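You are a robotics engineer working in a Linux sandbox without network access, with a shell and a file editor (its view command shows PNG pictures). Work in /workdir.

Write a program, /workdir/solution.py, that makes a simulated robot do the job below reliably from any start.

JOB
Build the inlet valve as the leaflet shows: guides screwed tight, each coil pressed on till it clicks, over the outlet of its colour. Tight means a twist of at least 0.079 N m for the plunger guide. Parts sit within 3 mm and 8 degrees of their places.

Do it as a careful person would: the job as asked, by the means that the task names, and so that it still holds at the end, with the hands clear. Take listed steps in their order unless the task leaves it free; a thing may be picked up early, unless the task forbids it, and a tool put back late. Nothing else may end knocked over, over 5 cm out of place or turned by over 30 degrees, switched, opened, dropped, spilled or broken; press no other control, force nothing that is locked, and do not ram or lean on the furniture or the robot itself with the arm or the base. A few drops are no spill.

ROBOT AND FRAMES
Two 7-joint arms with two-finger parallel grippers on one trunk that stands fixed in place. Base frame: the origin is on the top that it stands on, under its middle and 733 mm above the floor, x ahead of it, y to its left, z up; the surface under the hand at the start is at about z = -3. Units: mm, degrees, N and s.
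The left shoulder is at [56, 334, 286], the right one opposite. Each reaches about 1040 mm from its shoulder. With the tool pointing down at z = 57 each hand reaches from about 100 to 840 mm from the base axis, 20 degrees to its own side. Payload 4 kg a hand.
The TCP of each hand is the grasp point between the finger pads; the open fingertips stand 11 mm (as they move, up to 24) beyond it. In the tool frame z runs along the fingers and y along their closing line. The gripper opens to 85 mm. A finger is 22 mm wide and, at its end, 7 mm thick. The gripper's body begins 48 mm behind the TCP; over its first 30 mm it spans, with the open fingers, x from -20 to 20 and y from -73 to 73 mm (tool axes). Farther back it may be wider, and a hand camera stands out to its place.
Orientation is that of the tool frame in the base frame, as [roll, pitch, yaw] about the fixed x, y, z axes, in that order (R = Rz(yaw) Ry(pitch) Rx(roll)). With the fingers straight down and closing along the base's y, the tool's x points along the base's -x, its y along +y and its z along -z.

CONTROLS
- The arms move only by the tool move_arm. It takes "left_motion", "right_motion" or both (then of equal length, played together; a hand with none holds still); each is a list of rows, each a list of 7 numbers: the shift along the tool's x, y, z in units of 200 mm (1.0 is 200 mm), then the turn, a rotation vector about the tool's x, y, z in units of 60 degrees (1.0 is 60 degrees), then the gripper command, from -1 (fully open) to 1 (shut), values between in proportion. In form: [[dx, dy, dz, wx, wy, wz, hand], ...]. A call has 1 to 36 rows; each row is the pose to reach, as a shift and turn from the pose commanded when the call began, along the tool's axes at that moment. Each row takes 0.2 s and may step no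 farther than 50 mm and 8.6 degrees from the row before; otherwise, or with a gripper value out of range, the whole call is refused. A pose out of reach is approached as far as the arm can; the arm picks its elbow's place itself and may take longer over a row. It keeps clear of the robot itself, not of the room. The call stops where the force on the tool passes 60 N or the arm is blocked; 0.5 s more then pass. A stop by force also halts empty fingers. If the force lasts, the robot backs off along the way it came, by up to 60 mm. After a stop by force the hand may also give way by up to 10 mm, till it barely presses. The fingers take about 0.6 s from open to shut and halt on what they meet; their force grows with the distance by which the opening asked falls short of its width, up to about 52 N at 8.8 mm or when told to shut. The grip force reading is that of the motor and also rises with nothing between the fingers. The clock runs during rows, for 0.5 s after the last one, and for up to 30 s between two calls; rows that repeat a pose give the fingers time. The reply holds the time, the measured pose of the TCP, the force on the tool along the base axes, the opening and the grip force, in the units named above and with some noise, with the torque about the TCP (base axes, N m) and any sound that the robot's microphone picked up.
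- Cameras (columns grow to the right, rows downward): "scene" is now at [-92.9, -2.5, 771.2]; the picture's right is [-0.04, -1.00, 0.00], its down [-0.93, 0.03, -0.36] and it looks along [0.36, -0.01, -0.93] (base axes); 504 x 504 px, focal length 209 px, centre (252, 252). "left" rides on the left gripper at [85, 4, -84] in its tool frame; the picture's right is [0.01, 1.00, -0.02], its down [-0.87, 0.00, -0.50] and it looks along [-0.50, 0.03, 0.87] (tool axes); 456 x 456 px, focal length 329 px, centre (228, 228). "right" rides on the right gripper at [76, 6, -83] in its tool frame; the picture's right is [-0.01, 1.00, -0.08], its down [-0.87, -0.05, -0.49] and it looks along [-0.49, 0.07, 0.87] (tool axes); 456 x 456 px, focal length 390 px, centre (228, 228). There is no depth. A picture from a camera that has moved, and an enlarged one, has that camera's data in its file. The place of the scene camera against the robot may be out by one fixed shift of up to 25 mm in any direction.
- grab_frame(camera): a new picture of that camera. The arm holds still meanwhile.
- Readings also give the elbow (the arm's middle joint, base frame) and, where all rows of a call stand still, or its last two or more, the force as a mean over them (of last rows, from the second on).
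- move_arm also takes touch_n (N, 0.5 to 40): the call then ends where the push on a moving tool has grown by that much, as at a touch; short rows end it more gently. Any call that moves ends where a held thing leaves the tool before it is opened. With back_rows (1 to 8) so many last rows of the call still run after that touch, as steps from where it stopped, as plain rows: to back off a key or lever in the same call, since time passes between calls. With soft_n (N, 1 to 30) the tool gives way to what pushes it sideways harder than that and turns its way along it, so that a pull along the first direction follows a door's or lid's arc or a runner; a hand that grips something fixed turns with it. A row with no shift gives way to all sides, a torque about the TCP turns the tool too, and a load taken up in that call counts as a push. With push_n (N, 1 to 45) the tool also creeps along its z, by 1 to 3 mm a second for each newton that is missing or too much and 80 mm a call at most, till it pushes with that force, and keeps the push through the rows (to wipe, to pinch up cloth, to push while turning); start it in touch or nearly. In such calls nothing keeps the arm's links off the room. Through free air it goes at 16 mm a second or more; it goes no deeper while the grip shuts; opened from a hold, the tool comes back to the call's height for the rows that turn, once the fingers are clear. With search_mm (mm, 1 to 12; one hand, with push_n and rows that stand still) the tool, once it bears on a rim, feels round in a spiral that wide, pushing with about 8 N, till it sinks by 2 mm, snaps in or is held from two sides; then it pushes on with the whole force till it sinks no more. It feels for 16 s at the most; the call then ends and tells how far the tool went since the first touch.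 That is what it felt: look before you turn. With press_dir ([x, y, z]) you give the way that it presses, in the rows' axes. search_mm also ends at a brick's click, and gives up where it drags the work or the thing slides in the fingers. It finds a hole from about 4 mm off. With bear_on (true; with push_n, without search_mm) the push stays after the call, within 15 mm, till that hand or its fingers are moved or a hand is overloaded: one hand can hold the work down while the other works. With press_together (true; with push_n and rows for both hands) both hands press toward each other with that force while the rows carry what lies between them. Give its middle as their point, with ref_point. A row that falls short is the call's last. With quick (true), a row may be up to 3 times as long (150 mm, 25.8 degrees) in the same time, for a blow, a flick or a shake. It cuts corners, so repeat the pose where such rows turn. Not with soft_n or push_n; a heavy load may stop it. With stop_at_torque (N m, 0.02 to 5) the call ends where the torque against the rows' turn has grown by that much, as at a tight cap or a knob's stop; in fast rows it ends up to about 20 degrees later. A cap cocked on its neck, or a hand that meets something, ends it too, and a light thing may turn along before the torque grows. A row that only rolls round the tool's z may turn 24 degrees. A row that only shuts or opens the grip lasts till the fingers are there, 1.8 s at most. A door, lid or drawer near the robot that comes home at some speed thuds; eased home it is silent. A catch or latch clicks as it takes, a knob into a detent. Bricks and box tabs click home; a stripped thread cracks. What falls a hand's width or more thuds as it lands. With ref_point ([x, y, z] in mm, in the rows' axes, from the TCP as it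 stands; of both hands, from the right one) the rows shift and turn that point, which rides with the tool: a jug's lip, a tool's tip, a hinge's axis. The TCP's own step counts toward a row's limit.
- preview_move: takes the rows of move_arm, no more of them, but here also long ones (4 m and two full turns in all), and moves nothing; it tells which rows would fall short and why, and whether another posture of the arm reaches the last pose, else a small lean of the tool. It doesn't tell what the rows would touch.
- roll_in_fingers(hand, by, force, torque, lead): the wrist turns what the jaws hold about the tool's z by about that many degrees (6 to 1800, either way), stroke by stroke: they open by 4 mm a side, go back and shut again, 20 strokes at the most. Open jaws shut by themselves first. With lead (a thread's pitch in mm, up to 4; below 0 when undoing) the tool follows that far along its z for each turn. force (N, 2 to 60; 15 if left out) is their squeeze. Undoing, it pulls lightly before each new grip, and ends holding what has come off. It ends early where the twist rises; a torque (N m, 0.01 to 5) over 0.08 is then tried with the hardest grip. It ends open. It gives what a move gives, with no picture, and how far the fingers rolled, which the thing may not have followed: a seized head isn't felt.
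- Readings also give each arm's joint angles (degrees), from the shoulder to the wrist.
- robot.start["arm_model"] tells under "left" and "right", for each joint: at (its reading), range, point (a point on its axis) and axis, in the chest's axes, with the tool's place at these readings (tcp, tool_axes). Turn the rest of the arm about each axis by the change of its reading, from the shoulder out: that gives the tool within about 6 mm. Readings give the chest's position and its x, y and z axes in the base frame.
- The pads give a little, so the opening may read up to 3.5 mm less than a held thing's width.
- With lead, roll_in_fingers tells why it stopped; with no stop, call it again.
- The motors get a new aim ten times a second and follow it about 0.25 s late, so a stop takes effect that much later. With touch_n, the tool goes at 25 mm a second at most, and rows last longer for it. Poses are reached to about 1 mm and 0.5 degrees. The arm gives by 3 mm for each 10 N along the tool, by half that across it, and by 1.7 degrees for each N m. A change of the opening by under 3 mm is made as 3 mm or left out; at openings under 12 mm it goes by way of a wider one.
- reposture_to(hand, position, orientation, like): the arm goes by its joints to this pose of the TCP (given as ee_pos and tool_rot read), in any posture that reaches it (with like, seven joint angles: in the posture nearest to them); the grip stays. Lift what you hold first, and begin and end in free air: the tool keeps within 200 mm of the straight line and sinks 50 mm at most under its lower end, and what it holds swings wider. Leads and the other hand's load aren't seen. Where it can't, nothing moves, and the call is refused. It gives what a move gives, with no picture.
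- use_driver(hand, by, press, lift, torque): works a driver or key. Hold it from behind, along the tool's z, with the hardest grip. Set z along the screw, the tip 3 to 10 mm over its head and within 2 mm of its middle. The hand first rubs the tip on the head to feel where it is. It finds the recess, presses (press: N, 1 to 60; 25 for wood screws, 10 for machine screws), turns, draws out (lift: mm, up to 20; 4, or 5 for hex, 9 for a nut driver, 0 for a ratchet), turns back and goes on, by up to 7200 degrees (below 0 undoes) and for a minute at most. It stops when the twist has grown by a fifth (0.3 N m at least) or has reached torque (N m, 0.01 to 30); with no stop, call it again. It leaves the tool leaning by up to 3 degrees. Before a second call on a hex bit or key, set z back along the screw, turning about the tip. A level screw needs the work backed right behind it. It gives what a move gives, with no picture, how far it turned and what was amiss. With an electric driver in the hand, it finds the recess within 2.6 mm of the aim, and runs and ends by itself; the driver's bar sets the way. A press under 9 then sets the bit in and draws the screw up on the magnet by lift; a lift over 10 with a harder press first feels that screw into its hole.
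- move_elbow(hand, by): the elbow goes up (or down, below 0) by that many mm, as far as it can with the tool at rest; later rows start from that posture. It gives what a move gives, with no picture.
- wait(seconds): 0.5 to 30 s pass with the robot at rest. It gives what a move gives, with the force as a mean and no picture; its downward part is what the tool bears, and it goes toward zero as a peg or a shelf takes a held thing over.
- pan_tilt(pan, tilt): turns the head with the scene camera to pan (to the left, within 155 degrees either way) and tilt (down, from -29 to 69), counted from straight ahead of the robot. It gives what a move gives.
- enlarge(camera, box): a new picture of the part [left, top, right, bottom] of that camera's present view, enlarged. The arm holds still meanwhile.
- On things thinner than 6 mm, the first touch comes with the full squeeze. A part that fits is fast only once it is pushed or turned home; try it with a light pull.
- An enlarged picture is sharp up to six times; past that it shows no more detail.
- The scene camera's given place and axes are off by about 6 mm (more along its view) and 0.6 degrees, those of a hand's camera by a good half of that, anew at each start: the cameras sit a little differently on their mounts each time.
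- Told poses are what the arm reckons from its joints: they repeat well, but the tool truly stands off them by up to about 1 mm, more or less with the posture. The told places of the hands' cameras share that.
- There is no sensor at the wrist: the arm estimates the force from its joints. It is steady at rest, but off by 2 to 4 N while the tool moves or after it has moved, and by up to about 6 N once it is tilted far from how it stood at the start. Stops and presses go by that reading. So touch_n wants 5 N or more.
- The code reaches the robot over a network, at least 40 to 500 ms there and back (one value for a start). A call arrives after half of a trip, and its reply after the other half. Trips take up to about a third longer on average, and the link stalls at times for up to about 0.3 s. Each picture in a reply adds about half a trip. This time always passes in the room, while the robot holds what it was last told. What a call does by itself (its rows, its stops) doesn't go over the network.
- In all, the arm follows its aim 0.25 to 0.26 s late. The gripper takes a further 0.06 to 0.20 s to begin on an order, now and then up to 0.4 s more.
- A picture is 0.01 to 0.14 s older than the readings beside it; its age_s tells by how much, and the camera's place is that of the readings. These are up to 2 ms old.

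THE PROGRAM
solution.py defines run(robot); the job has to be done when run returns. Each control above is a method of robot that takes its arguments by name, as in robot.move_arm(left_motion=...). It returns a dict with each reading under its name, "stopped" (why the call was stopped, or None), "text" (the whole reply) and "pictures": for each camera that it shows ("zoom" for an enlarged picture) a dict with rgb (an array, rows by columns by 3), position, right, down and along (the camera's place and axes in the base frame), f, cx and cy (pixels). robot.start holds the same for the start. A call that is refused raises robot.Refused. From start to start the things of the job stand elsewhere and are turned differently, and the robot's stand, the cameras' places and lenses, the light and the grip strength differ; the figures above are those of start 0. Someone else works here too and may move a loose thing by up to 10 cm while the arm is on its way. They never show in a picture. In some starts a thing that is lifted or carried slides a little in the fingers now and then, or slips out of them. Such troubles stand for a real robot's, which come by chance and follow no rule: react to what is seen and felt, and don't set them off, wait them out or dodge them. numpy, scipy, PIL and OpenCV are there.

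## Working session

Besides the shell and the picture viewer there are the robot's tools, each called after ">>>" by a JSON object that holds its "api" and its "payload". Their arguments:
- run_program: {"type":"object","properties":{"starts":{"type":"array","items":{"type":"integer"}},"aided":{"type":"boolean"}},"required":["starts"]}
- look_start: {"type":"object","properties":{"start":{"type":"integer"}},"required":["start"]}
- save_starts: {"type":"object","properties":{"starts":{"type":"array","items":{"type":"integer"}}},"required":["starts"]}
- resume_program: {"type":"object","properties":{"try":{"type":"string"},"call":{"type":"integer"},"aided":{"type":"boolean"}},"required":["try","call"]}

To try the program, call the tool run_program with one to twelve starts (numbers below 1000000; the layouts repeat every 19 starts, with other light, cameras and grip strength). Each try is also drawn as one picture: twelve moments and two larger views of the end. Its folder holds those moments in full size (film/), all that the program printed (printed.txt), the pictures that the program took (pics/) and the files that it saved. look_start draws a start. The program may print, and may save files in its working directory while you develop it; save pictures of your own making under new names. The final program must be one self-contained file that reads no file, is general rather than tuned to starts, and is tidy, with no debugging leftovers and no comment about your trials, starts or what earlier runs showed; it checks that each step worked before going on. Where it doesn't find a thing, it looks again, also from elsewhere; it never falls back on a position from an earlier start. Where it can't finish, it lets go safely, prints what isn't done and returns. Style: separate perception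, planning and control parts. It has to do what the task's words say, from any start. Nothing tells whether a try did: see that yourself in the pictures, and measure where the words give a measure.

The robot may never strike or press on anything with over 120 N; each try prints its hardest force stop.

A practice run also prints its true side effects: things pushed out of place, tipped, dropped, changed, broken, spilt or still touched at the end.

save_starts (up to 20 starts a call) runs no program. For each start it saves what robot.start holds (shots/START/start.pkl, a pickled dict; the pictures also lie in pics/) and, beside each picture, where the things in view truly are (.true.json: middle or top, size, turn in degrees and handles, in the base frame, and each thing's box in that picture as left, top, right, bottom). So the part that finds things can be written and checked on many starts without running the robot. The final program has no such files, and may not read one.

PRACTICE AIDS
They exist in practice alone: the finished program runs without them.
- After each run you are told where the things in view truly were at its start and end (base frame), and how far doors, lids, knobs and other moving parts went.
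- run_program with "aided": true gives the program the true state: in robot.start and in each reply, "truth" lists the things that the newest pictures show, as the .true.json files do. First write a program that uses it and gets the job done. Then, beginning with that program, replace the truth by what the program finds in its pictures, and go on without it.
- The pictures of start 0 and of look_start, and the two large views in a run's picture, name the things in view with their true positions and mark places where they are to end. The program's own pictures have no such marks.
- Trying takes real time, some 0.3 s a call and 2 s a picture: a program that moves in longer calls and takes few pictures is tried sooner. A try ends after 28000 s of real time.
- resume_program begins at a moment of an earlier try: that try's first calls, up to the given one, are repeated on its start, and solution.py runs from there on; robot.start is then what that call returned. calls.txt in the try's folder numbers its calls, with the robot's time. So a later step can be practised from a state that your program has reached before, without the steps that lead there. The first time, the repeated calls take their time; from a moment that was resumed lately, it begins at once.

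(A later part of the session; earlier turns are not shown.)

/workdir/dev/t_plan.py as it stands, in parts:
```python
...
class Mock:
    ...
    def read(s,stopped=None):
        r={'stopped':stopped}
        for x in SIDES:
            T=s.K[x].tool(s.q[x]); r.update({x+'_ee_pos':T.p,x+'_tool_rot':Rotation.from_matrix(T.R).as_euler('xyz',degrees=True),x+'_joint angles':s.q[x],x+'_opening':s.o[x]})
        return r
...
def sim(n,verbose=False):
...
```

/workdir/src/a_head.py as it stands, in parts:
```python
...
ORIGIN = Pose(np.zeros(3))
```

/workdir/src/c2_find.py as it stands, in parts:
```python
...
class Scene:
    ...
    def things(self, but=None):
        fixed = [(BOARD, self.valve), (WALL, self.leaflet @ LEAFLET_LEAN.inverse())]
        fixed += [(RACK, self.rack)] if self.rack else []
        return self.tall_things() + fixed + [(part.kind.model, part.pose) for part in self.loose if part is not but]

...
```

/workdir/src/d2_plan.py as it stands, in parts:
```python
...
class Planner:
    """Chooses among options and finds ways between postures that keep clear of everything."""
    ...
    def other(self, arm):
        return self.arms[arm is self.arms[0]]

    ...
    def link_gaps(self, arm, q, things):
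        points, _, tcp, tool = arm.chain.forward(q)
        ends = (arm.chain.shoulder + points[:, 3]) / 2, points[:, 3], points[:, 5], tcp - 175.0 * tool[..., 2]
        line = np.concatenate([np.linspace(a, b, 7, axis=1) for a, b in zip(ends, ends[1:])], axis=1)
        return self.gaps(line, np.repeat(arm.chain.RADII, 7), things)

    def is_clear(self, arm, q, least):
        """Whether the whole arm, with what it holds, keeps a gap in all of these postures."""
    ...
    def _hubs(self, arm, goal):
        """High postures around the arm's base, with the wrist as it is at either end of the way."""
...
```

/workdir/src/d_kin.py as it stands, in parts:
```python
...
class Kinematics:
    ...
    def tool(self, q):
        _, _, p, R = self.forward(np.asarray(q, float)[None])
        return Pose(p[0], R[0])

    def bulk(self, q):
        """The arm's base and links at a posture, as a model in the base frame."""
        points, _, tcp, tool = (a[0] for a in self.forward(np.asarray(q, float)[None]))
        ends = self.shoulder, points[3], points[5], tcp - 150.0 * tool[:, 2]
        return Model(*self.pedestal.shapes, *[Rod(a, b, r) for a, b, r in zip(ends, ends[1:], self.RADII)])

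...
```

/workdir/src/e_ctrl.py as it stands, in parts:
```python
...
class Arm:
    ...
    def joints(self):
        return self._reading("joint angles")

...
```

```bash
cd /workdir && cat src/f_job.py dev/debug.py dev/build.py
```

```text
# ======================================================================== the job


@dataclass(eq=False)
class Step:
    """One part to be fitted, and its place in the valve's frame."""
    kind: Kind
    colour: str
    place: np.ndarray
    name: str


def leaflet_steps(colours):
    """The steps in the leaflet's order, given the colour of each seat's outlet."""
    return [Step(kind, colour if kind is COIL else "plain", seat, f"{kind.name} over the {colour} outlet")
            for kind in (DIAPHRAGM, PLUNGER, GUIDE, COIL) for seat, colour in zip(SEATS, colours)
            ] + [Step(SIEVE, "orange", INLET, "sieve in the inlet")]


class Surveyor:
    """Moves the cameras about to learn where things are."""
    GRID = np.indices((19, 25, 1)).reshape(3, -1).T * 45.0 + (-135.0, -540.0, 0.0)

    def __init__(self, link, arms):
        self.link, self.arms = link, arms
        self.scene_view, self.scene_error = None, ORIGIN
        self.scene = self._find_fixtures()
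        self.planner = Planner(self.scene, arms)
        self.driver = Driver(self.planner)

    def _robot(self):
        return [thing for arm in self.arms for thing in arm.bulk()]

    def _find_fixtures(self):
        for head in (None, (0.0, 65.0), (25.0, 60.0), (-25.0, 60.0)):
            if head:
                self.link.call("pan_tilt", pan=head[0], tilt=head[1])
            view = self.scene_view = View.of(self.link.table_picture())
            view.cover = self._robot() + [(MAST, ORIGIN)]
            valve, _ = find_fixture(view, VALVE, Pose.flat(300, 0, -4, 0), 500.0, range(0, 360, 4))
            valve, share = fit_pose([view], VALVE, valve, (20, 20, 30), (1, 1, 5), **COARSE)
            if share > 0.5:
                rise = (-4.0 - valve.p[2]) * Z
                view.camera, valve = view.camera.shifted(rise), Pose.flat(*(valve.p + rise), valve.yaw)
                view.cover.append((VALVE, valve))
                leaflet, share = find_fixture(view, LEAFLET, valve.nudged((220, 0, 0), (0, 0, 0)), 220.0,
                                              range(-20, 21, 2), LEAFLET_LEAN)
                if share > 0.3:
                    return Scene(valve, leaflet)
        raise Setback("the valve and its leaflet were not found")

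    def calibrate(self):
        """Learns the errors of all cameras on the valve. Returns the colours of its outlets."""
        scene, view, guess = self.scene, self.scene_view, self.scene.valve
        views = [view for arm in self.arms for view in self._calibrate_hand(arm)]
        seen, _ = fit_pose([view], VALVE, guess, (10, 10, 10), (0.1, 0.1, 2), **COARSE)
        correction = scene.valve @ seen.inverse()
        self.scene_error = view.told.inverse() @ correction @ view.camera
        view.camera = view.told @ self.scene_error
        view.cover = self._robot_when(view) + [(VALVE, scene.valve), (MAST, ORIGIN)]
        scene.leaflet, _ = fit_pose([view], LEAFLET, correction @ scene.leaflet, (10, 10, 0), (0, 0, 3), **COARSE)
        view.cover.append((LEAFLET_BULK, scene.leaflet))
        scene.rack, _ = find_fixture(view, RACK, scene.valve, 450.0, range(0, 180, 4))
        self._survey(view)
        return outlet_colours(views, scene.valve)

    def _robot_when(self, view):
        return [thing for arm in self.arms for thing in arm.bulk(arm.parking)]

    def _calibrate_hand(self, arm):
        scene, sightings, valve, level = self.scene, [], self.scene.valve, None
        for height, count in ((270.0, 1), (190.0, 3), (105.0, 3)):
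            if height < 150.0:
                level = self._touch_seat(arm, valve) - SEAT_RIM
                arm.camera_error, valve = hand_eye(sightings, valve, level)
            yaws = list(range(0, 360, 30 if count == 1 else 120))
            for _ in range(count):
                options = [Option(valve @ Pose(height * Z, turn(Z, yaw) @ DOWN)) for yaw in yaws]
                plan = self.planner.best(options, [arm])
                if plan is None:
                    break
                yaws.pop(options.index(plan.option))
                self.driver.go(plan)
                view, = arm.look()
                seen, share = find_near(view, VALVE, valve, 15.0 if sightings else 60.0)
                if share > 0.45:
                    sightings.append((view, seen))
                    arm.camera_error, valve = hand_eye(sightings, valve, level)
            if len(sightings) < count:
                raise Setback(f"the {arm.side} camera did not find the valve")
        if arm is self.arms[0]:
            scene.valve = valve
        arm.bias = scene.valve.p - valve.p
        arm.move(arm.tool.shifted(60.0 * Z))
        for view, _ in sightings:
            view.camera = view.told.shifted(arm.bias) @ arm.camera_error
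        return [view for view, _ in sightings]

    def _touch_seat(self, arm, valve):
        """The height of the middle seat's rim, felt with the fingertips."""
        arm.set_opening(14.0)
        rim = Pose(valve.p + (SEAT_RIM + fingertip(14.0)) * Z, arm.tool.R)
        arm.move(rim.shifted(24.0 * Z))
        if not arm.feel(rim.shifted(-24.0 * Z), step=1.4):
            raise Setback("the valve was not felt where it was seen")
        height = arm.tool.p[2] - fingertip(14.0)
        arm.move(arm.tool.shifted(35.0 * Z))
        arm.set_opening(WIDE_OPEN)
        return height

    def survey(self):
        """Looks over the whole table with the arms out of the way."""
        for arm in self.arms:
            self.driver.park(arm)
        view = View.of(self.link.table_picture())
        view.camera = view.told @ self.scene_error
        self._survey(view)

    def _survey(self, view):
        scene = self.scene
        view.cover = self._robot_when(view) + scene.tall_things()
        finder = PartFinder(view, scene, WORK_LOW, WORK_HIGH, 1.2)
        grid = self.GRID + scene.table * Z
        grid = grid[np.all([model.distance(at.to_local(grid + 5.0 * Z)) > 3.0 for model, at in scene.things()], axis=0)]
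        scene.hints, scene.unseen = [scene.rack.p], grid
        scene.bare = grid[finder.shows(grid, 35.0, bare=True) & (norm(grid - scene.valve.p) < 350.0)]
        scene.take_in(finder)

    def inspect(self, arm, point):
        """Updates the scene around a point from where the hand is. Returns the views."""
        views = arm.look(self.scene.tall_things() + self._robot_seen_by(arm), point, 36.0)
        self.scene.take_in(PartFinder(views[0], self.scene, point[:2] - 130.0, point[:2] + 130.0, 1.5))
        for view in views:
            view.cover += [(BOARD, self.scene.valve), (RACK, self.scene.rack)]
        return views

    def _robot_seen_by(self, arm):
        return self.planner.other(arm).bulk() + [(arm.chain.pedestal, ORIGIN)]

    def search(self, step):
        """Looks for a step's part: over the whole table, then with a hand's camera wherever it may be hidden."""
        scene = self.scene
        if not scene.wanted(step):
            self.survey()
        spots = list(scene.hints)
        while not scene.wanted(step):
            if not spots and not len(scene.unseen):
                raise Setback(f"no {step.kind.name} was found")
            if not spots:
                nearest = norm(scene.unseen - scene.valve.p).argmin()
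                spots, scene.unseen = [scene.unseen[nearest]], np.delete(scene.unseen, nearest, axis=0)
            spot = spots.pop(0)
            blocking = scene.tall_things() + [(arm.chain.pedestal, ORIGIN) for arm in self.arms]
            plan = self.planner.best(viewpoints(spot, 260.0, blocking), self.arms, least=10.0)
            if plan:
                self.driver.go(plan)
                plan.arm.set_opening(WIDE_OPEN)
                self.inspect(plan.arm, spot)


class Builder:
    """Fetches the parts and fits them."""
    TRIES = 8

    def __init__(self, surveyor):
        self.surveyor, self.link, self.arms = surveyor, surveyor.link, surveyor.arms
        self.scene, self.planner, self.driver = surveyor.scene, surveyor.planner, surveyor.driver

    def do(self, step):
        """Carries out a step, and tells whether it worked in the end."""
        for _ in range(self.TRIES):
            try:
                if step not in self.scene.fitted:
                    self._insert(self._fetch(step), step)
                if step.kind is GUIDE:
                    self._tighten(step)
                return True
            except Setback as setback:
                print(f"{step.name}: {setback}")
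                self.recover()
        return False

    def recover(self):
        """Gets both hands empty and into free air."""
        for arm in self.arms:
            with suppress(Setback):
                if not arm.held and arm.asked < WIDE_OPEN:
                    arm.let_go()
                if arm.tool.p[2] < self.scene.table + 130.0:
                    arm.move(arm.tool.advanced(-70.0), 20.0)
                if arm.held:
                    self._put_down(arm)

    def _fetch(self, step):
        """Returns an arm that holds the step's part by its top."""
        for _ in range(3):
            arm = self._pick(step)
            if arm.held.part.tilt:
                arm = self._hand_over(arm)
            if angle_between(arm.held.grip.axis, -Z) < 20.0 and self._plan_insertion(arm, step):
                return arm
            self._put_down(arm)
        raise Setback("no grip on the part lets the hand reach the valve")

    def _pick(self, step):
        plan, part = None, None
        for _ in range(8):
            if part is None:
                self.surveyor.search(step)
                part, plan = self._choose(step)
            self.driver.go(plan)
            arm = plan.arm
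            if arm.asked < WIDE_OPEN:
                arm.set_opening(WIDE_OPEN)
            part = self._look_closely(arm, step, part)
            plan = part and self.planner.best(grasps(part), self.arms, but=part)
            if plan is None:
                part = None
            elif plan.arm is arm and arm.tool.turn_to(plan.option.tool) < 50.0 and norm(
                    arm.tool.p - plan.option.waiting.p) < 45.0:
                self._grip(plan, part)
                return arm
        raise Setback(f"no {step.kind.name} could be gripped")

    def _choose(self, step):
        """The wanted part that is surest and easiest to take, and the plan for it."""
        parts = sorted(self.scene.wanted(step), key=lambda part: -part.score)
        for part in parts:
            plan = self.planner.best(grasps(part), self.arms, but=part)
            if plan:
                return part, plan
        blocking = self.scene.tall_things()
        plan = self.planner.best(viewpoints(parts[0].middle, 230.0, blocking), self.arms, least=10.0)
        if plan is None:
            self.scene.loose.remove(parts[0])
            raise Setback(f"a {step.kind.name} lies out of reach")
        return parts[0], plan

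    def _look_closely(self, arm, step, expected):
        """The wanted part that lies nearest to where one was expected, with its exact pose; None if there is none."""
        views = self.surveyor.inspect(arm, expected.middle)
        part = min(self.scene.wanted(step), key=lambda p: norm(p.middle - expected.middle), default=None)
        if part is None or norm(part.middle - expected.middle) > 150.0:
            return None
        part.pose, share = refine_resting(views, part)
        if share < 0.45:
            self.scene.loose.remove(part)
            return None
        return part

    def _grip(self, plan, part):
        arm, option = plan.arm, plan.option
        self.driver.go(plan)
        arm.set_opening(option.opening)
        arm.move(option.tool.advanced(-35.0))
        if arm.feel(option.tool.advanced(-5.0), 8.0, 3.0) or (
                arm.feel(option.tool, 8.0) and norm(arm.tool.p - option.tool.p) > 2.0):
            self.planner.failed.append(plan)
            raise Setback(f"the fingers met something beside the {part.kind.name}")
        arm.take(part, option.closed)
        if part in self.scene.loose:
            self.scene.loose.remove(part)
            arm.move(arm.tool.shifted(15.0 * Z), 5.0)
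            arm.move(option.waiting.shifted(15.0 * Z), 30.0)

    def _look_at_load(self, arm, cover=()):
        """Measures how the part lies in the fingers. Returns the views."""
        kind = arm.held.part.kind
        views = arm.look(cover, arm.load.to_world(kind.shell.middle), kind.model.radius + 10.0)
        pose, share = refine_held(views, kind, arm.load, arm.tool)
        if share < 0.4:
            raise Setback(f"the {kind.name} does not lie in the fingers as it should")
        arm.held.grip = arm.tool.inverse() @ pose
        return views

    def _hand_over(self, giver):
        """Passes a part that was not standing upright to the other hand, which takes it by its top."""
        taker, kind = self.planner.other(giver), giver.held.part.kind

        def taking(pose, q):
            return self.planner.best(end_grasps(kind, pose, leans=(0,)), [taker], beside=giver.bulk(q))

        shown = islice(self.planner.plans(presentations(giver.held, np.sign(taker.chain.base[1])), [giver], least=20.0), 30)
        showing = next((p for p in shown if taking(p.option.tool @ giver.held.grip, self.planner.arrival(p))), None)
        if showing is None:
            raise Setback("the hands cannot meet")
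        self.driver.go(showing)
        giver.move(showing.option.tool)
        self._look_at_load(giver)
        part = replace(giver.held.part, pose=giver.load, tilt=0.0)
        for looked in (False, True):
            plan = taking(part.pose, None)
            if plan is None:
                raise Setback("the hands cannot meet")
            if looked:
                self._grip(plan, part)
                break
            self.driver.go(plan)
            taker.set_opening(WIDE_OPEN)
            views = taker.look(giver.bulk(), part.middle, 36.0)
            part.pose, share = fit_pose(views, kind.model, giver.load, (2, 2, 0.7), (1, 1, 0), taker.tool.R,
                                        (3.0, 2.0, 1.2, 0.7, 0.4, 0.3))
            if share < 0.35:
                raise Setback(f"the {kind.name} was not seen in the other hand")
        giver.let_go()
        giver.move(showing.option.waiting, 25.0)
        self.driver.park(giver)
        return taker

    def _put_down(self, arm):
        """Sets the held part down on a bare spot, on the face that it rested on."""
        part = arm.held.part
        rest = part.kind.resting(0, 0, 0, 0) if part.tilt == 0 else Pose(ORIGIN.p, part.pose.R)
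        rest = rest.shifted(-(rest.to_world(part.kind.model.corners)[:, 2].min()) * Z)
        room = self.planner.gaps(self.scene.bare[:, None] + 10.0 * Z, 0.0, self.scene.things())
        spots = sorted(self.scene.bare[room >= self.planner.FAR], key=lambda spot: norm(spot - (340.0, 0.0, 0.0)))
        targets = [Pose.flat(*spot, yaw) @ rest for spot in spots[:12] for yaw in range(0, 360, 30)]
        plan = self.planner.best(placings(arm.held, targets, STAND_OFF), [arm])
        if plan is None:
            raise Setback("there is no spot to put the part down")
        self.driver.go(plan)
        arm.move(plan.option.tool.shifted(12.0 * Z))
        arm.feel(plan.option.tool.shifted(-4.0 * Z), step=0.7)
        self.scene.loose.append(replace(part, pose=plan.option.tool @ arm.held.grip, score=2.0))
        arm.let_go()
        arm.move(arm.tool.advanced(-STAND_OFF), 25.0)

    def _plan_insertion(self, arm, step):
        spins = (0,) if step.kind.terminals else range(0, 360, 15)
        targets = [self.scene.valve @ Pose(step.place + step.kind.home * Z, turn(Z, spin)) for spin in spins]
        return self.planner.best(placings(arm.held, targets, step.kind.entry - step.kind.home + 55.0), [arm])

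    def _insert(self, arm, step):
        kind, plan = step.kind, self._plan_insertion(arm, step)
        self.driver.go(plan)
        valve, R = self.scene.valve, (plan.option.tool @ arm.held.grip).R

        def tool_for(height):
            spin = valve.yaw if kind.terminals else Pose(ORIGIN.p, R).yaw
            return Pose.flat(*valve.to_world(step.place + height * Z), spin) @ arm.held.grip.inverse()

        for attempt in range(4):
            arm.move(tool_for(kind.entry + 10.0), 25.0)
            valve = self._look_at_valve(arm)
            for rise in (5.0, 3.0, 1.5):
                arm.feel(tool_for(kind.entry + rise), step=2.0)
            arm.feel(tool_for(kind.stop - 2.0))
            if attempt and valve.to_local(arm.load.p)[2] > kind.stop + 1.5:
                arm.press(8.0, search_mm=3.0)
            if self._is_seated(arm, step):
                break
        else:
            raise Setback("the part does not go into its place")
        if kind is COIL:
            self._press_home(arm)
        arm.let_go()
        self.scene.note_fitted(step, kind.stop if kind is GUIDE else kind.home)
        if kind is not GUIDE:
            arm.move(arm.tool.shifted((kind.length + 45.0) * Z), 15.0)

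    def _look_at_valve(self, arm):
        """The valve's pose as the hand sees it, along with how the part lies in the fingers."""
        views = self._look_at_load(arm)
        views[0].cover.append((arm.held.part.kind.model, arm.load))
        valve, share = fit_pose(views[:1], self.scene.assembly, self.scene.valve, (1.5, 1.5, 0.3), (0.1, 0.1, 0.3),
                                spacing=1.2)
        return valve if share > 0.4 else self.scene.valve

    def _is_seated(self, arm, step):
        return self.scene.valve.to_local(arm.load.p)[2] < step.kind.stop + 1.5

    def _press_home(self, arm):
        heard = len(self.link.sounds)
        for force in (25.0, 45.0):
            arm.press(force)
            if any("snap" in sound for sound in self.link.sounds[heard:]):
                return
        raise Setback("the coil did not click")

    def _tighten(self, step):
        arm = next(arm for arm in self.arms if not arm.is_parked)
        tips = self.scene.valve.to_world(step.place + (GUIDE.stop + GUIDE.hold + fingertip(GUIDE.width)) * Z)
        arm.move(Pose(tips, swing(arm.tool.axis, -Z) @ arm.tool.R))
        for _ in range(3):
            reply = self.link.call("roll_in_fingers", hand=arm.side, by=1080, force=30, torque=0.16, lead=1.5)
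            if "torque asked" in str(reply["stopped"]):
                break
        arm.asked = arm.opening
        self.scene.note_fitted(step, GUIDE.home)
        arm.move(arm.tool.shifted(80.0 * Z), 15.0)


def run(robot):
    link = Link(robot)
    arms = [Arm(link, side) for side in SIDES]
    try:
        for arm in arms:
            tuck_away(arm)
        surveyor = Surveyor(link, arms)
        steps = leaflet_steps(surveyor.calibrate())
    except Setback as setback:
        print(f"Not done: the whole valve ({setback}).")
        return
    builder = Builder(surveyor)
    while steps and builder.do(steps[0]):
        steps.pop(0)
    for arm in arms:
        with suppress(Setback):
            builder.driver.park(arm)
    print("Not done: " + ", ".join(step.name for step in steps) + "." if steps else "The valve is built.")
import pickle,time,traceback,sys
np.set_printoptions(suppress=True,precision=2,linewidth=200)
_D=dict(n=0,link=None,t0=time.time(),calls=0)
_LOG=open('log.txt','w',buffering=1)
def log(*a):
    print('[%d %.0fs/%.0f]'%(_D['calls'],_D['link'].readings['time_s'] if _D['link'] else 0,time.time()-_D['t0']),*a,file=_LOG)
def _draw(view,items,k=1,sp=3):
    im=cv2.resize((255*(np.clip(view.rgb,0,255)/255)**.8).astype(np.uint8),None,fx=k,fy=k,interpolation=cv2.INTER_CUBIC if k>1 else cv2.INTER_AREA)[...,::-1].copy()
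    for m,pose in items:
        _,px,_=view.outline(m,pose,max(0.8,sp/k/view.pixels_per_mm(pose.p)))
        for u,v in (px+.5)*k-.5: cv2.circle(im,(int(round(u*8)),int(round(v*8))),5,(0,255,0),-1,cv2.LINE_AA,3)
    return im
def _pk(v):
    return dict(rgb=v.rgb.astype(np.uint8),cam=(v.camera.p,v.camera.R),told=(v.told.p,v.told.R),f=v.f,centre=v.centre,
                cover=[(_name(m),p.p,p.R) for m,p in v.cover])
def _name(m):
    for k in KINDS:
        if m is k.model: return k.name
    for n in ('VALVE','BOARD','RACK','MAST','LEAFLET_BULK','MANIFOLD'):
        if m is globals()[n]: return n
    if len(m.shapes) in (9,13) and isinstance(m.shapes[0],Box) and m.shapes[0].low[0]==-11: return ('hand',round(2*m.shapes[0].low[1]),len(m.shapes)==13)
    return 'manifold' if m.shapes[0] is MANIFOLD.shapes[0] else 'other'
def _save(tag,views,items,**data):
    _D['n']+=1; name='d%03d_%s'%(_D['n'],tag)
    cv2.imwrite(name+'.jpg',np.hstack([_draw(v,items) for v in views]))
    pickle.dump(dict(views=[_pk(v) for v in views],items=[(_name(m),p.p,p.R) for m,p in items],**data),open(name+'.pkl','wb')); return name
def _wrap(owner,name,after):
    f=globals()[name] if owner is None else getattr(owner,name)
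    def g(*a,**k):
        r=f(*a,**k); after(r,*a,**k); return r
    if owner is None: globals()[name]=g
    else: setattr(owner,name,g)
def _diff(a,b,R=np.eye(3)): return 'd',R.T@(a.p-b.p),'rot',R.T@to_rotvec(a.R@b.R.T)
_call=Link.call
def _call2(self,control,**k):
    _D['link']=self; _D['calls']+=1
    try: r=_call(self,control,**k)
    except Setback as e: log('REFUSED',e); raise
    side=k.get('hand') or ('left' if 'left_motion' in k else 'right')
    if control=='preview_move':
        if 'every row is in reach' not in r: log('preview',r['text'][:300].replace('\n',' | '))
    elif control not in('grab_frame','enlarge'):
        ex={a:b for a,b in r.items() if not a.startswith(('left_','right_','chest','head ','head,','stopped','stops so')) and 'allow a turn' not in a and a not in('text','pictures','time_s','truth','arm_model')}
        st=r['stopped']; st='touch' if st and 'changed by as much' in st else st
        if st or ex or 'push_n' in k or _D.get('verbose'): log(' ',control,side[0],{a:b for a,b in k.items() if a in('push_n','search_mm')} or '',r.get(side+'_ee_pos'),'F',r.get(side+'_wrist_force'),'o',r.get(side+'_opening'),st or '',ex or '',list(r.get('pictures') or ''))
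    return r
Link.call=_call2
_wrap(None,'find_near',lambda r,view,model,pose,reach:log('near %.2f'%r[1],*_diff(r[0],pose),_save('near',[view],[(model,r[0])])))
_wrap(Surveyor,'_touch_seat',lambda r,self,arm,valve:(log('touch level',r-SEAT_RIM,'was',valve.p[2]),pickle.dump(r,open('touch_%s.pkl'%arm.side,'wb'))))
_wrap(Surveyor,'_calibrate_hand',lambda r,self,arm:log('CAL',arm.side,arm.camera_error.p,to_rotvec(arm.camera_error.R),'valve',self.scene.valve.p,self.scene.valve.yaw,'bias',arm.bias))
_wrap(Surveyor,'calibrate',lambda r,self:log('colours',r,'scene error',self.scene_error.p,to_rotvec(self.scene_error.R),'rack',self.scene.rack.p,'leaflet',self.scene.leaflet.p))
def _pp(p): return '%s%s%s(%d,%d)%.2f'%(p.kind.name[0],p.colour[0] if p.kind is COIL else '','/%d'%p.tilt if p.tilt else '',*p.middle[:2],p.score)
def _parts(r,self):
    _D['n']+=1; name='d%03d_find'%_D['n']; im=_draw(self.flat,[(p.kind.model,p.pose) for p in r]); im[~self.known]//=2; im[self.odd,2]=255; cv2.imwrite(name+'.jpg',im)
    s=self.scene; pickle.dump(dict(views=[_pk(self.view)],fix=[(a.p,a.R) for a in (s.valve,s.leaflet,s.rack)],fitted=[(k.kind.name,k.place) for k in s.fitted]),open(name+'.pkl','wb'))
    log('found',' '.join(_pp(p) for p in r),name)
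_wrap(PartFinder,'parts',_parts)
_wrap(None,'refine_resting',lambda r,views,part:log('rest %s %.2f'%(part.kind.name,r[1]),*_diff(r[0],part.pose),_save('rest',views,[(part.kind.model,r[0])],guess=(part.pose.p,part.pose.R),tilt=part.tilt)))
_wrap(None,'refine_held',lambda r,views,kind,pose,tool:log('held %s %.2f'%(kind.name,r[1]),*_diff(r[0],pose,tool.R),_save('held',views,[(kind.model,r[0])],guess=(pose.p,pose.R),tool=(tool.p,tool.R))))
_wrap(Builder,'_look_at_valve',lambda r,self,arm:log('valve',*_diff(r,self.scene.valve,arm.tool.R)))
_wrap(Builder,'_is_seated',lambda r,self,arm,step:log('seated',r,self.scene.valve.to_local(arm.load.p)-step.place-step.kind.stop*Z))
_wrap(Arm,'take',lambda r,self,part,width:log('took',self.side,part.kind.name,'o',self.opening,'gf',self._reading('grip_force'),'grip',self.held.grip.p-fingertip(width)*Z))
_go=Driver.go
def _go2(self,plan):
    o=plan.option; log('go',plan.arm.side,o.tool.p.round(),'tilt %.0f yaw %.0f'%(angle_between(o.tool.axis,-Z),wrap(o.tool.yaw+180)),'cost %.1f/%.1f'%(o.cost,plan.cost),'open',o.opening,'q',plan.joints.round().astype(int)); _go(self,plan)
    d=np.abs(plan.arm.joints-plan.joints).max()
    if d>25: log('   posture differs',plan.arm.joints.round().astype(int))
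Driver.go=_go2
_wrap(Planner,'route',lambda r,self,arm,goal:log('   route',arm.side,None if r is None else len(r)))
_do=Builder.do
def _do2(self,step):
    log('=====',step.name); r=_do(self,step); return r
Builder.do=_do2
_rec=Builder.recover
def _rec2(self):
    log('!!!!! SETBACK',sys.exc_info()[1]); _rec(self)
Builder.recover=_rec2
_run=run
def run(robot):
    try: _run(robot)
    finally: log('END',traceback.format_exc() if sys.exc_info()[0] else ''); print('real %.0f s'%(time.time()-_D['t0']))
"""build.py [final | extra files...]: concatenates src into solution.py"""
import sys
names=('a_head','b_shapes','b2_kit','c_core','c2_find','d_kin','d2_plan','e_ctrl','f_job')
s=''.join(open(f'/workdir/src/{n}.py').read() for n in names)
if sys.argv[1:]!=['final']:
    for f in ['debug']+sys.argv[1:]: s+='\n\n'+open(f'/workdir/dev/{f}.py').read()
compile(s,'solution.py','exec'); open('/workdir/solution.py','w').write(s); print(s.count('\n'),'lines')
```

```bash
cd /workdir && cat dev/env.py dev/t_plan.py dev/t_parts.py; cat /tmp/t.py; ls; ls data | head -80
```

```text
import os
for _f in ('a_head','b_shapes','b2_kit','c_core','c2_find','d_kin','d2_plan','e_ctrl','f_job'):
    _p=f'/workdir/src/{_f}.py'
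    if os.path.exists(_p): exec(compile(open(_p).read(),_p,'exec'))
import pickle,time,glob,sys,json
np.set_printoptions(suppress=True,precision=2,linewidth=200)
def draw(view,items,k=1,gamma=0.8,sp=3):
    im=cv2.resize((255*(np.clip(view.rgb,0,255)/255)**gamma).astype(np.uint8),None,fx=k,fy=k,interpolation=cv2.INTER_CUBIC if k>1 else cv2.INTER_AREA)[...,::-1].copy()
    for m,pose in items:
        _,px,_=view.outline(m,pose,max(0.8,sp/k/view.pixels_per_mm(pose.p)))
        for u,v in (px+.5)*k-.5:
            if abs(u)<5000 and abs(v)<5000: cv2.circle(im,(int(round(u*8)),int(round(v*8))),5,(0,255,0),-1,cv2.LINE_AA,3)
    return im
def sheet(ims,cols,out='/workdir/dev/m.png'):
    h=max(i.shape[0] for i in ims); w=max(i.shape[1] for i in ims)
    ims=[cv2.copyMakeBorder(i,0,h-i.shape[0],0,w-i.shape[1],0) for i in ims]
    while len(ims)%cols: ims.append(ims[0]*0)
    cv2.imwrite(out,np.vstack([np.hstack(ims[i:i+cols]) for i in range(0,len(ims),cols)]))
def label(im,t,at=(4,16)): cv2.putText(im,str(t),at,0,.55,(0,255,255),1); return im
def mosaic(n):
    m=pickle.load(open(f'/workdir/data/m{n}.pkl','rb')); v=View.of(m); v.m=m
    v.table=float(np.mean([t['foot_top_z'][0] for t in m['truth'] if 'coil' in t['name']])); return v
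def fake_start(m): return {'arm_model':m['arm_model'],'chest position':[-0.1,-0.1,285.9],'chest axes':np.eye(3).tolist()}
def robot_cover(m):
    out=[(MAST,ORIGIN)]
    for s,y in zip(SIDES,(1,-1)):
        K=Kinematics(fake_start(m),s); sws=np.array([0,15,-15,30,-30,45,-45]*2); n=len(sws)
        q,ok=K.solve(np.tile([80,y*660,380.],(n,1)),np.tile(turn(Z,-90*y)@DOWN,(n,1,1)),sws,np.arange(n)>=7)
        out.append((K.bulk(q[ok&(K.margin(q)>3)][0]),ORIGIN))
    return out
def tmid(t):
    c=np.array(t['centre'],float)
    if 'coil' in t['name']: c[:2]-=3*turn(Z,t['yaw']+90)[:2,0]
    return c
def tkind(t): return ([k for k in KINDS if t["name"].endswith(k.name)]+[None])[0]
exec(open('/workdir/dev/env.py').read())
class Mock:
    class Refused(Exception): pass
    def __init__(s,m):
        s.start=fake_start(m); s.K={x:Kinematics(s.start,x) for x in SIDES}; s.q={}; s.o={x:85. for x in SIDES}; s.t=0; s.rep=0; s.grip={}
        for x in SIDES: s.q[x]=s.K[x].hanging(105*np.sign(s.K[x].base[1]),290,400)
        s.start.update(s.read())
    def read(s,stopped=None):
        r={'stopped':stopped}
        for x in SIDES:
            T=s.K[x].tool(s.q[x]); r.update({x+'_ee_pos':T.p,x+'_tool_rot':Rotation.from_matrix(T.R).as_euler('xyz',degrees=True),x+'_joint angles':s.q[x],x+'_opening':s.o[x]})
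        return r
    def move_arm(s,left_motion=None,right_motion=None,**k):
        x='left' if left_motion else 'right'; rows=left_motion or right_motion; T=s.K[x].tool(s.q[x]); s.t+=.5+.2*len(rows)
        for r in rows:
            P=T.nudged(np.array(r[:3])*200,np.array(r[3:6])*60); q,ok=s.K[x].follow(s.q[x][None],P.p,P.R)
            if not ok[0] or s.K[x].margin(q)[0]<0: print('      LIMIT',x,q.round()); break
            s.q[x]=q[0]
        s.o[x]=max((1-r[6])*42.5,s.grip.get(x,0)); return s.read()
    def preview_move(s,**k): return {'every row is in reach':1}
    def reposture_to(s,hand,like,**k): s.t+=1+np.abs(s.q[hand]-like).max()/20; s.rep+=1; s.q[hand]=np.array(like); return s.read()
def sim(n,verbose=False):
    m=pickle.load(open(f'/workdir/data/m{n}.pkl','rb')); _,V,K,Lf=[Pose(*a) for a in pickle.load(open(f'/workdir/data/w{n}.pkl','rb'))]
    S=Scene(V,Lf); S.rack=K; kinds={k.name:k for k in KINDS}
    S.loose=[Part(kinds[k],c,Pose(p,R),t,s) for k,c,p,R,t,s in pickle.load(open(f'/workdir/data/p{n}.pkl','rb')) if t<135]
    lv=V.p[2]; extra={95:(COIL,'green',None),96:(SIEVE,'orange',(205,-465,0)),98:(COIL,'red',(-97,-36,40)),108:(DIAPHRAGM,'plain',(125,-469,0))}.get(n)
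    if extra and extra[2]: S.loose.append(Part(extra[0],extra[1],extra[0].resting(*extra[2][:2],lv,extra[2][2]),0,1))
    g=Surveyor.GRID+lv*Z; S.bare=g[(norm(g-V.p)<350)&(g[:,0]>100)]
    R=Mock(m); link=Link(R); arms=[Arm(link,x) for x in SIDES]
    sv=Surveyor.__new__(Surveyor); sv.link,sv.arms,sv.scene=link,arms,S; sv.planner=Planner(S,arms); sv.driver=Driver(sv.planner); B=Builder(sv)
    out=[]; t0=time.time()
    sv.search=lambda step:None
    B._look_closely=lambda arm,step,e:e
    B._look_at_load=lambda arm,cover=():None
    B._look_at_valve=lambda arm:S.valve
    B._press_home=lambda arm:None; B._is_seated=lambda a,s:True; B._tighten=lambda step:[a.move(a.tool.shifted(80*Z)) for a in arms if not a.is_parked]
    Arm.look=lambda *a,**k:[]
    globals()['fit_pose']=lambda v,m,p,*a,**k:(p,1)
    def take(self,part,width): R.grip[self.side]=width; TAKE(self,part,width)
    def let_go(self): R.grip[self.side]=0; LET(self)
    Arm.take,Arm.let_go=take,let_go
    grip=B._grip
    def g2(plan,part):
        o=plan.option; out.append('%s%s%.1f/%.1f%s'%(part.kind.name[0],plan.arm.side[0].upper(),o.cost,plan.cost,'t%d'%round(angle_between(o.tool.axis,-Z)) if angle_between(o.tool.axis,-Z)>14 else '')); grip(plan,part)
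    B._grip=g2; pd=B._put_down
    B._put_down=lambda arm:(out.append('DOWN'),pd(arm))
    B.TRIES=2
    for step in leaflet_steps(('red','blue','green')):
        if not S.wanted(step): continue
        if not B.do(step): out.append('FAIL')
    print(n,'cpu %.0f robot %.0f rep %d'%(time.time()-t0,R.t,R.rep),' '.join(out),flush=True)
TAKE,LET=Arm.take,Arm.let_go
if __name__=='__main__':
    for n in sys.argv[1:]: sim(int(n))
exec(open('/workdir/dev/env.py').read())
def setup(n):
    """corrected scene view and fixtures, with the camera's shift taken from the truth"""
    f=f'/workdir/data/w{n}.pkl'; v=mosaic(n); v.cover=robot_cover(v.m)
    if not os.path.exists(f):
        V,_=find_fixture(v,VALVE,Pose.flat(300,0,-4,0),500,range(-60,60,4)); V,s=fit_pose([v],VALVE,V,(20,20,30),(1,1,5),**COARSE)
        v.camera=v.camera.shifted([0,0,v.table-V.p[2]]); V=Pose.flat(*V.p[:2],v.table,V.yaw)
        v.cover+=[(VALVE,V)]; Lf,sl=find_fixture(v,LEAFLET,V.nudged((220,0,0),(0,0,0)),220,range(-20,21,2),LEAFLET_LEAN)
        v.cover+=[(LEAFLET_BULK,Lf)]; K,sk=find_fixture(v,RACK,V,450,range(0,180,4))
        S=Scene(V,Lf); S.rack=K; v.cover=robot_cover(v.m)+S.tall_things()
        P=PartFinder(v,S,WORK_LOW,WORK_HIGH,1.0).parts()
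        d=[tmid(t)-p.middle for t in v.m['truth'] for p in P if t['name'].endswith(p.kind.name) and p.score>.75 and p.kind in (COIL,DIAPHRAGM) and norm(tmid(t)-p.middle)<45]
        d=np.median(d,axis=0)*[1,1,0]; v.camera=v.camera.shifted(d); V,K,Lf=[a.shifted(d) for a in (V,K,Lf)]; print('   shift',v.camera.p-v.told.p,'shares %.2f %.2f %.2f'%(s,sl,sk),V.to_local(Lf.p)[:2].round(),round(Lf.yaw-V.yaw),V.to_local(K.p)[:2].round())
        pickle.dump([(a.p,a.R) for a in (v.camera,V,K,Lf)],open(f,'wb'))
    v.camera,V,K,Lf=[Pose(*a) for a in pickle.load(open(f,'rb'))]
    S=Scene(V,Lf); S.rack=K; v.cover=robot_cover(v.m)+S.tall_things()
    return v,S
if __name__=='__main__':
  for n in map(int,sys.argv[1:]):
    v,S=setup(n); t=time.time()
    F=PartFinder(v,S,WORK_LOW,WORK_HIGH,1.2); P=F.parts(); t=time.time()-t
    used=set(); out=[]
    for x in filter(tkind,v.m['truth']):
        c=[p for p in P if norm((p.middle-tmid(x))[:2])<9 and p.kind is tkind(x)]
        if not c: out.append('MISS_%s%s'%(tkind(x).name[0],'' if 'plunger' in x['name'] else x['centre'])); continue
        p=c[0]; used.add(p); bad=abs(p.tilt-x['tilt'])>10 or (p.kind is COIL and (p.colour not in x['name'] or abs(wrap(p.pose.yaw-x['yaw']-90))>15)) or (p.kind is GUIDE and abs(wrap(np.degrees(np.arctan2(p.pose.axis[1],p.pose.axis[0]))-x['yaw']))>15)
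        if bad or p.score<.8: out.append('%s%.2f%s'%(p.kind.name[0],p.score,'!BAD tilt %d %s yaw %d/%d'%(p.tilt,p.colour,p.pose.yaw,x['yaw']) if bad else ''))
    print(n,'%.1fs'%t,' '.join(sorted(out)),'| extra',[(p.kind.name[0],p.tilt,*map(int,p.middle[:2]),round(p.score,2)) for p in P if p not in used and p.score>.6],sum(p not in used for p in P),flush=True)
    pickle.dump([(p.kind.name,p.colour,p.pose.p,p.pose.R,p.tilt,p.score) for p in used],open(f'/workdir/data/p{n}.pkl','wb'))
    im=draw(F.flat,[(p.kind.model,p.pose) for p in P]); im[~F.known]//=2; im[F.odd,2]=255; cv2.imwrite(f'/workdir/dev/f{n}.jpg',im)
exec(open('/workdir/dev/t_plan.py').read().split("if __name__")[0])
rt=Planner.route
def r2(self,arm,goal):
    r=rt(self,arm,goal)
    if r is None:
        print('start',arm.joints.round(),arm.tool.p,'goal',goal.round(),arm.chain.tool(goal).p,'other',self.other(arm).tool.p,self.other(arm).joints.round())
        print([[self.is_clear(arm,q[None],l) for l in (3,12,20)] for q in (arm.joints,goal)],len(list(self._hubs(arm,goal))))
        for th in self.scene.things()+self.other(arm).bulk()+[(arm.chain.pedestal,ORIGIN)]:
            g=self.link_gaps(arm,np.array([arm.joints,goal]),[th])
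            if g.min()<20: print('  link',len(th[0].shapes),th[1].p,g)
        sys.exit()
    return r
Planner.route=r2
sim(95)
data
dev
old
pics
runs
shots
solution.py
src
start0
fix.pkl
m100.pkl
m101.pkl
m102.pkl
m103.pkl
m104.pkl
m105.pkl
m106.pkl
m107.pkl
m108.pkl
m109.pkl
m110.pkl
m111.pkl
m112.pkl
m113.pkl
m95.pkl
m96.pkl
m97.pkl
m98.pkl
m99.pkl
p100.pkl
p101.pkl
p102.pkl
p103.pkl
p104.pkl
p105.pkl
p106.pkl
p107.pkl
p108.pkl
p109.pkl
p110.pkl
p111.pkl
p112.pkl
p113.pkl
p95.pkl
p96.pkl
p97.pkl
p98.pkl
p99.pkl
w100.pkl
w101.pkl
w102.pkl
w103.pkl
w104.pkl
w105.pkl
w106.pkl
w107.pkl
w108.pkl
w109.pkl
w110.pkl
w111.pkl
w112.pkl
w113.pkl
w95.pkl
w96.pkl
w97.pkl
w98.pkl
w99.pkl
```

```bash
cd /workdir && export OMP_NUM_THREADS=1 && cat > /tmp/t.py <<'E'
exec(open('/workdir/dev/t_plan.py').read().split("if __name__")[0])
rt=Planner.route
def r2(self,arm,goal):
    r=rt(self,arm,goal)
    if r is None:
        print('start',arm.joints.round(),arm.tool.p,'goal',goal.round(),arm.chain.tool(goal).p,'other',self.other(arm).tool.p,self.other(arm).joints.round())
        print([[self.is_clear(arm,q[None],l) for l in (3,12,20)] for q in (arm.joints,goal)],len(list(self._hubs(arm,goal))))
        for th in self.scene.things()+self.other(arm).bulk()+[(arm.chain.pedestal,ORIGIN)]:
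            g=self.link_gaps(arm,np.array([arm.joints,goal]),[th])
            if g.min()<20: print('  link',len(th[0].shapes),th[1].p,g)
        raise KeyboardInterrupt
    return r
Planner.route=r2
for n in sys.argv[1:]:
    try: sim(int(n))
    except KeyboardInterrupt: print(n,'^^^')
E
(python3 /tmp/t.py 95 96 97 > /tmp/a.txt 2>&1 & python3 /tmp/t.py 98 101 106 > /tmp/b.txt 2>&1; wait); cat /tmp/a.txt /tmp/b.txt; ls runs
```

```text
start [ 33.  27. -20.  87.  10.  67. -53.] [383.23 -11.56 230.  ] goal [ 80.  62.   0.  35.  -0.  84. -20.] [ 181.86 -341.58  144.13] other [ -15.08 -610.24  400.  ] [-105.   -3.    0.   93.    0.   91.  120.]
[[np.True_, np.True_, np.True_], [np.False_, np.False_, np.False_]] 27
  link 6 [0. 0. 0.] [40.   -2.94]
95 ^^^
guide over the green outlet: no guide could be gripped
guide over the green outlet: no guide could be gripped
start [ 77.  27.  22.  87. -11.  68. -56.] [274.44 -98.86 230.  ] goal [80. 65. -0. 29.  2. 71. -6.] [ 196.28 -432.47  140.7 ] other [ -15.14 -610.22  400.  ] [-105.   -3.    0.   93.    0.   91.  115.]
[[np.True_, np.True_, np.True_], [np.False_, np.False_, np.False_]] 27
  link 6 [0. 0. 0.] [ 40.   -10.91]
96 ^^^
start [ 25.  15. -42. 111.  29.  53. 107.] [312.67  19.7  230.  ] goal [78. 45. -0. 71.  0. 64. 12.] [ 174.82 -236.99  137.67] other [ -15.06 -610.2   400.  ] [-105.   -3.    0.   93.    0.   91.  109.]
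[[np.True_, np.True_, np.True_], [np.False_, np.False_, np.False_]] 28
97 ^^^
start [-105.   -3.    0.   93.    0.   91. -180.] [ -15.16 -610.22  400.  ] goal [ 68.  25.  -0.  88.   0.  66. -83.] [233.72 104.85 230.  ] other [-15.16 610.02 400.  ] [-105.   -3.    0.   93.    0.   91. -180.]
[[np.True_, np.True_, np.True_], [np.True_, np.True_, np.True_]] 19
98 ^^^
start [77. 18.  5. 99. -2. 62. 75.] [174.14  65.35 230.  ] goal [ 82.  44.  -0.  69.   0.  67. -97.] [138.47 244.85 151.46] other [-15.22 609.95 400.  ] [-105.   -3.    0.   93.    0.   91.  -63.]
[[np.True_, np.True_, np.True_], [np.False_, np.False_, np.False_]] 26
  link 6 [0. 0. 0.] [ 40.   -13.16]
101 ^^^
start [ 94.  28.  48.  94. 158. -69. 137.] [265.85 -67.77 230.  ] goal [ 65.  47. -35.  75.  27.  67. 153.] [ 131.5  -224.39  146.13] other [ -15.08 -610.09  400.  ] [-105.   -3.    0.   93.    0.   91.  -68.]
[[np.True_, np.True_, np.True_], [np.False_, np.False_, np.False_]] 26
  link 6 [0. 0. 0.] [40.   -0.87]
106 ^^^
002_start1
003_start11
004_start11
005_start0
007_start0
008_start0
009_start0
010_start0
011_start0
012_start0
013_start0
014_start0
015_start0
016_start0
017_start0
018_start0
019_start0
020_start95
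020_start96
020_start97
020_start98
021_start100
021_start101
021_start102
021_start103
021_start104
021_start105
021_start106
021_start107
021_start108
021_start109
021_start110
021_start99
022_start111
022_start112
022_start113
```

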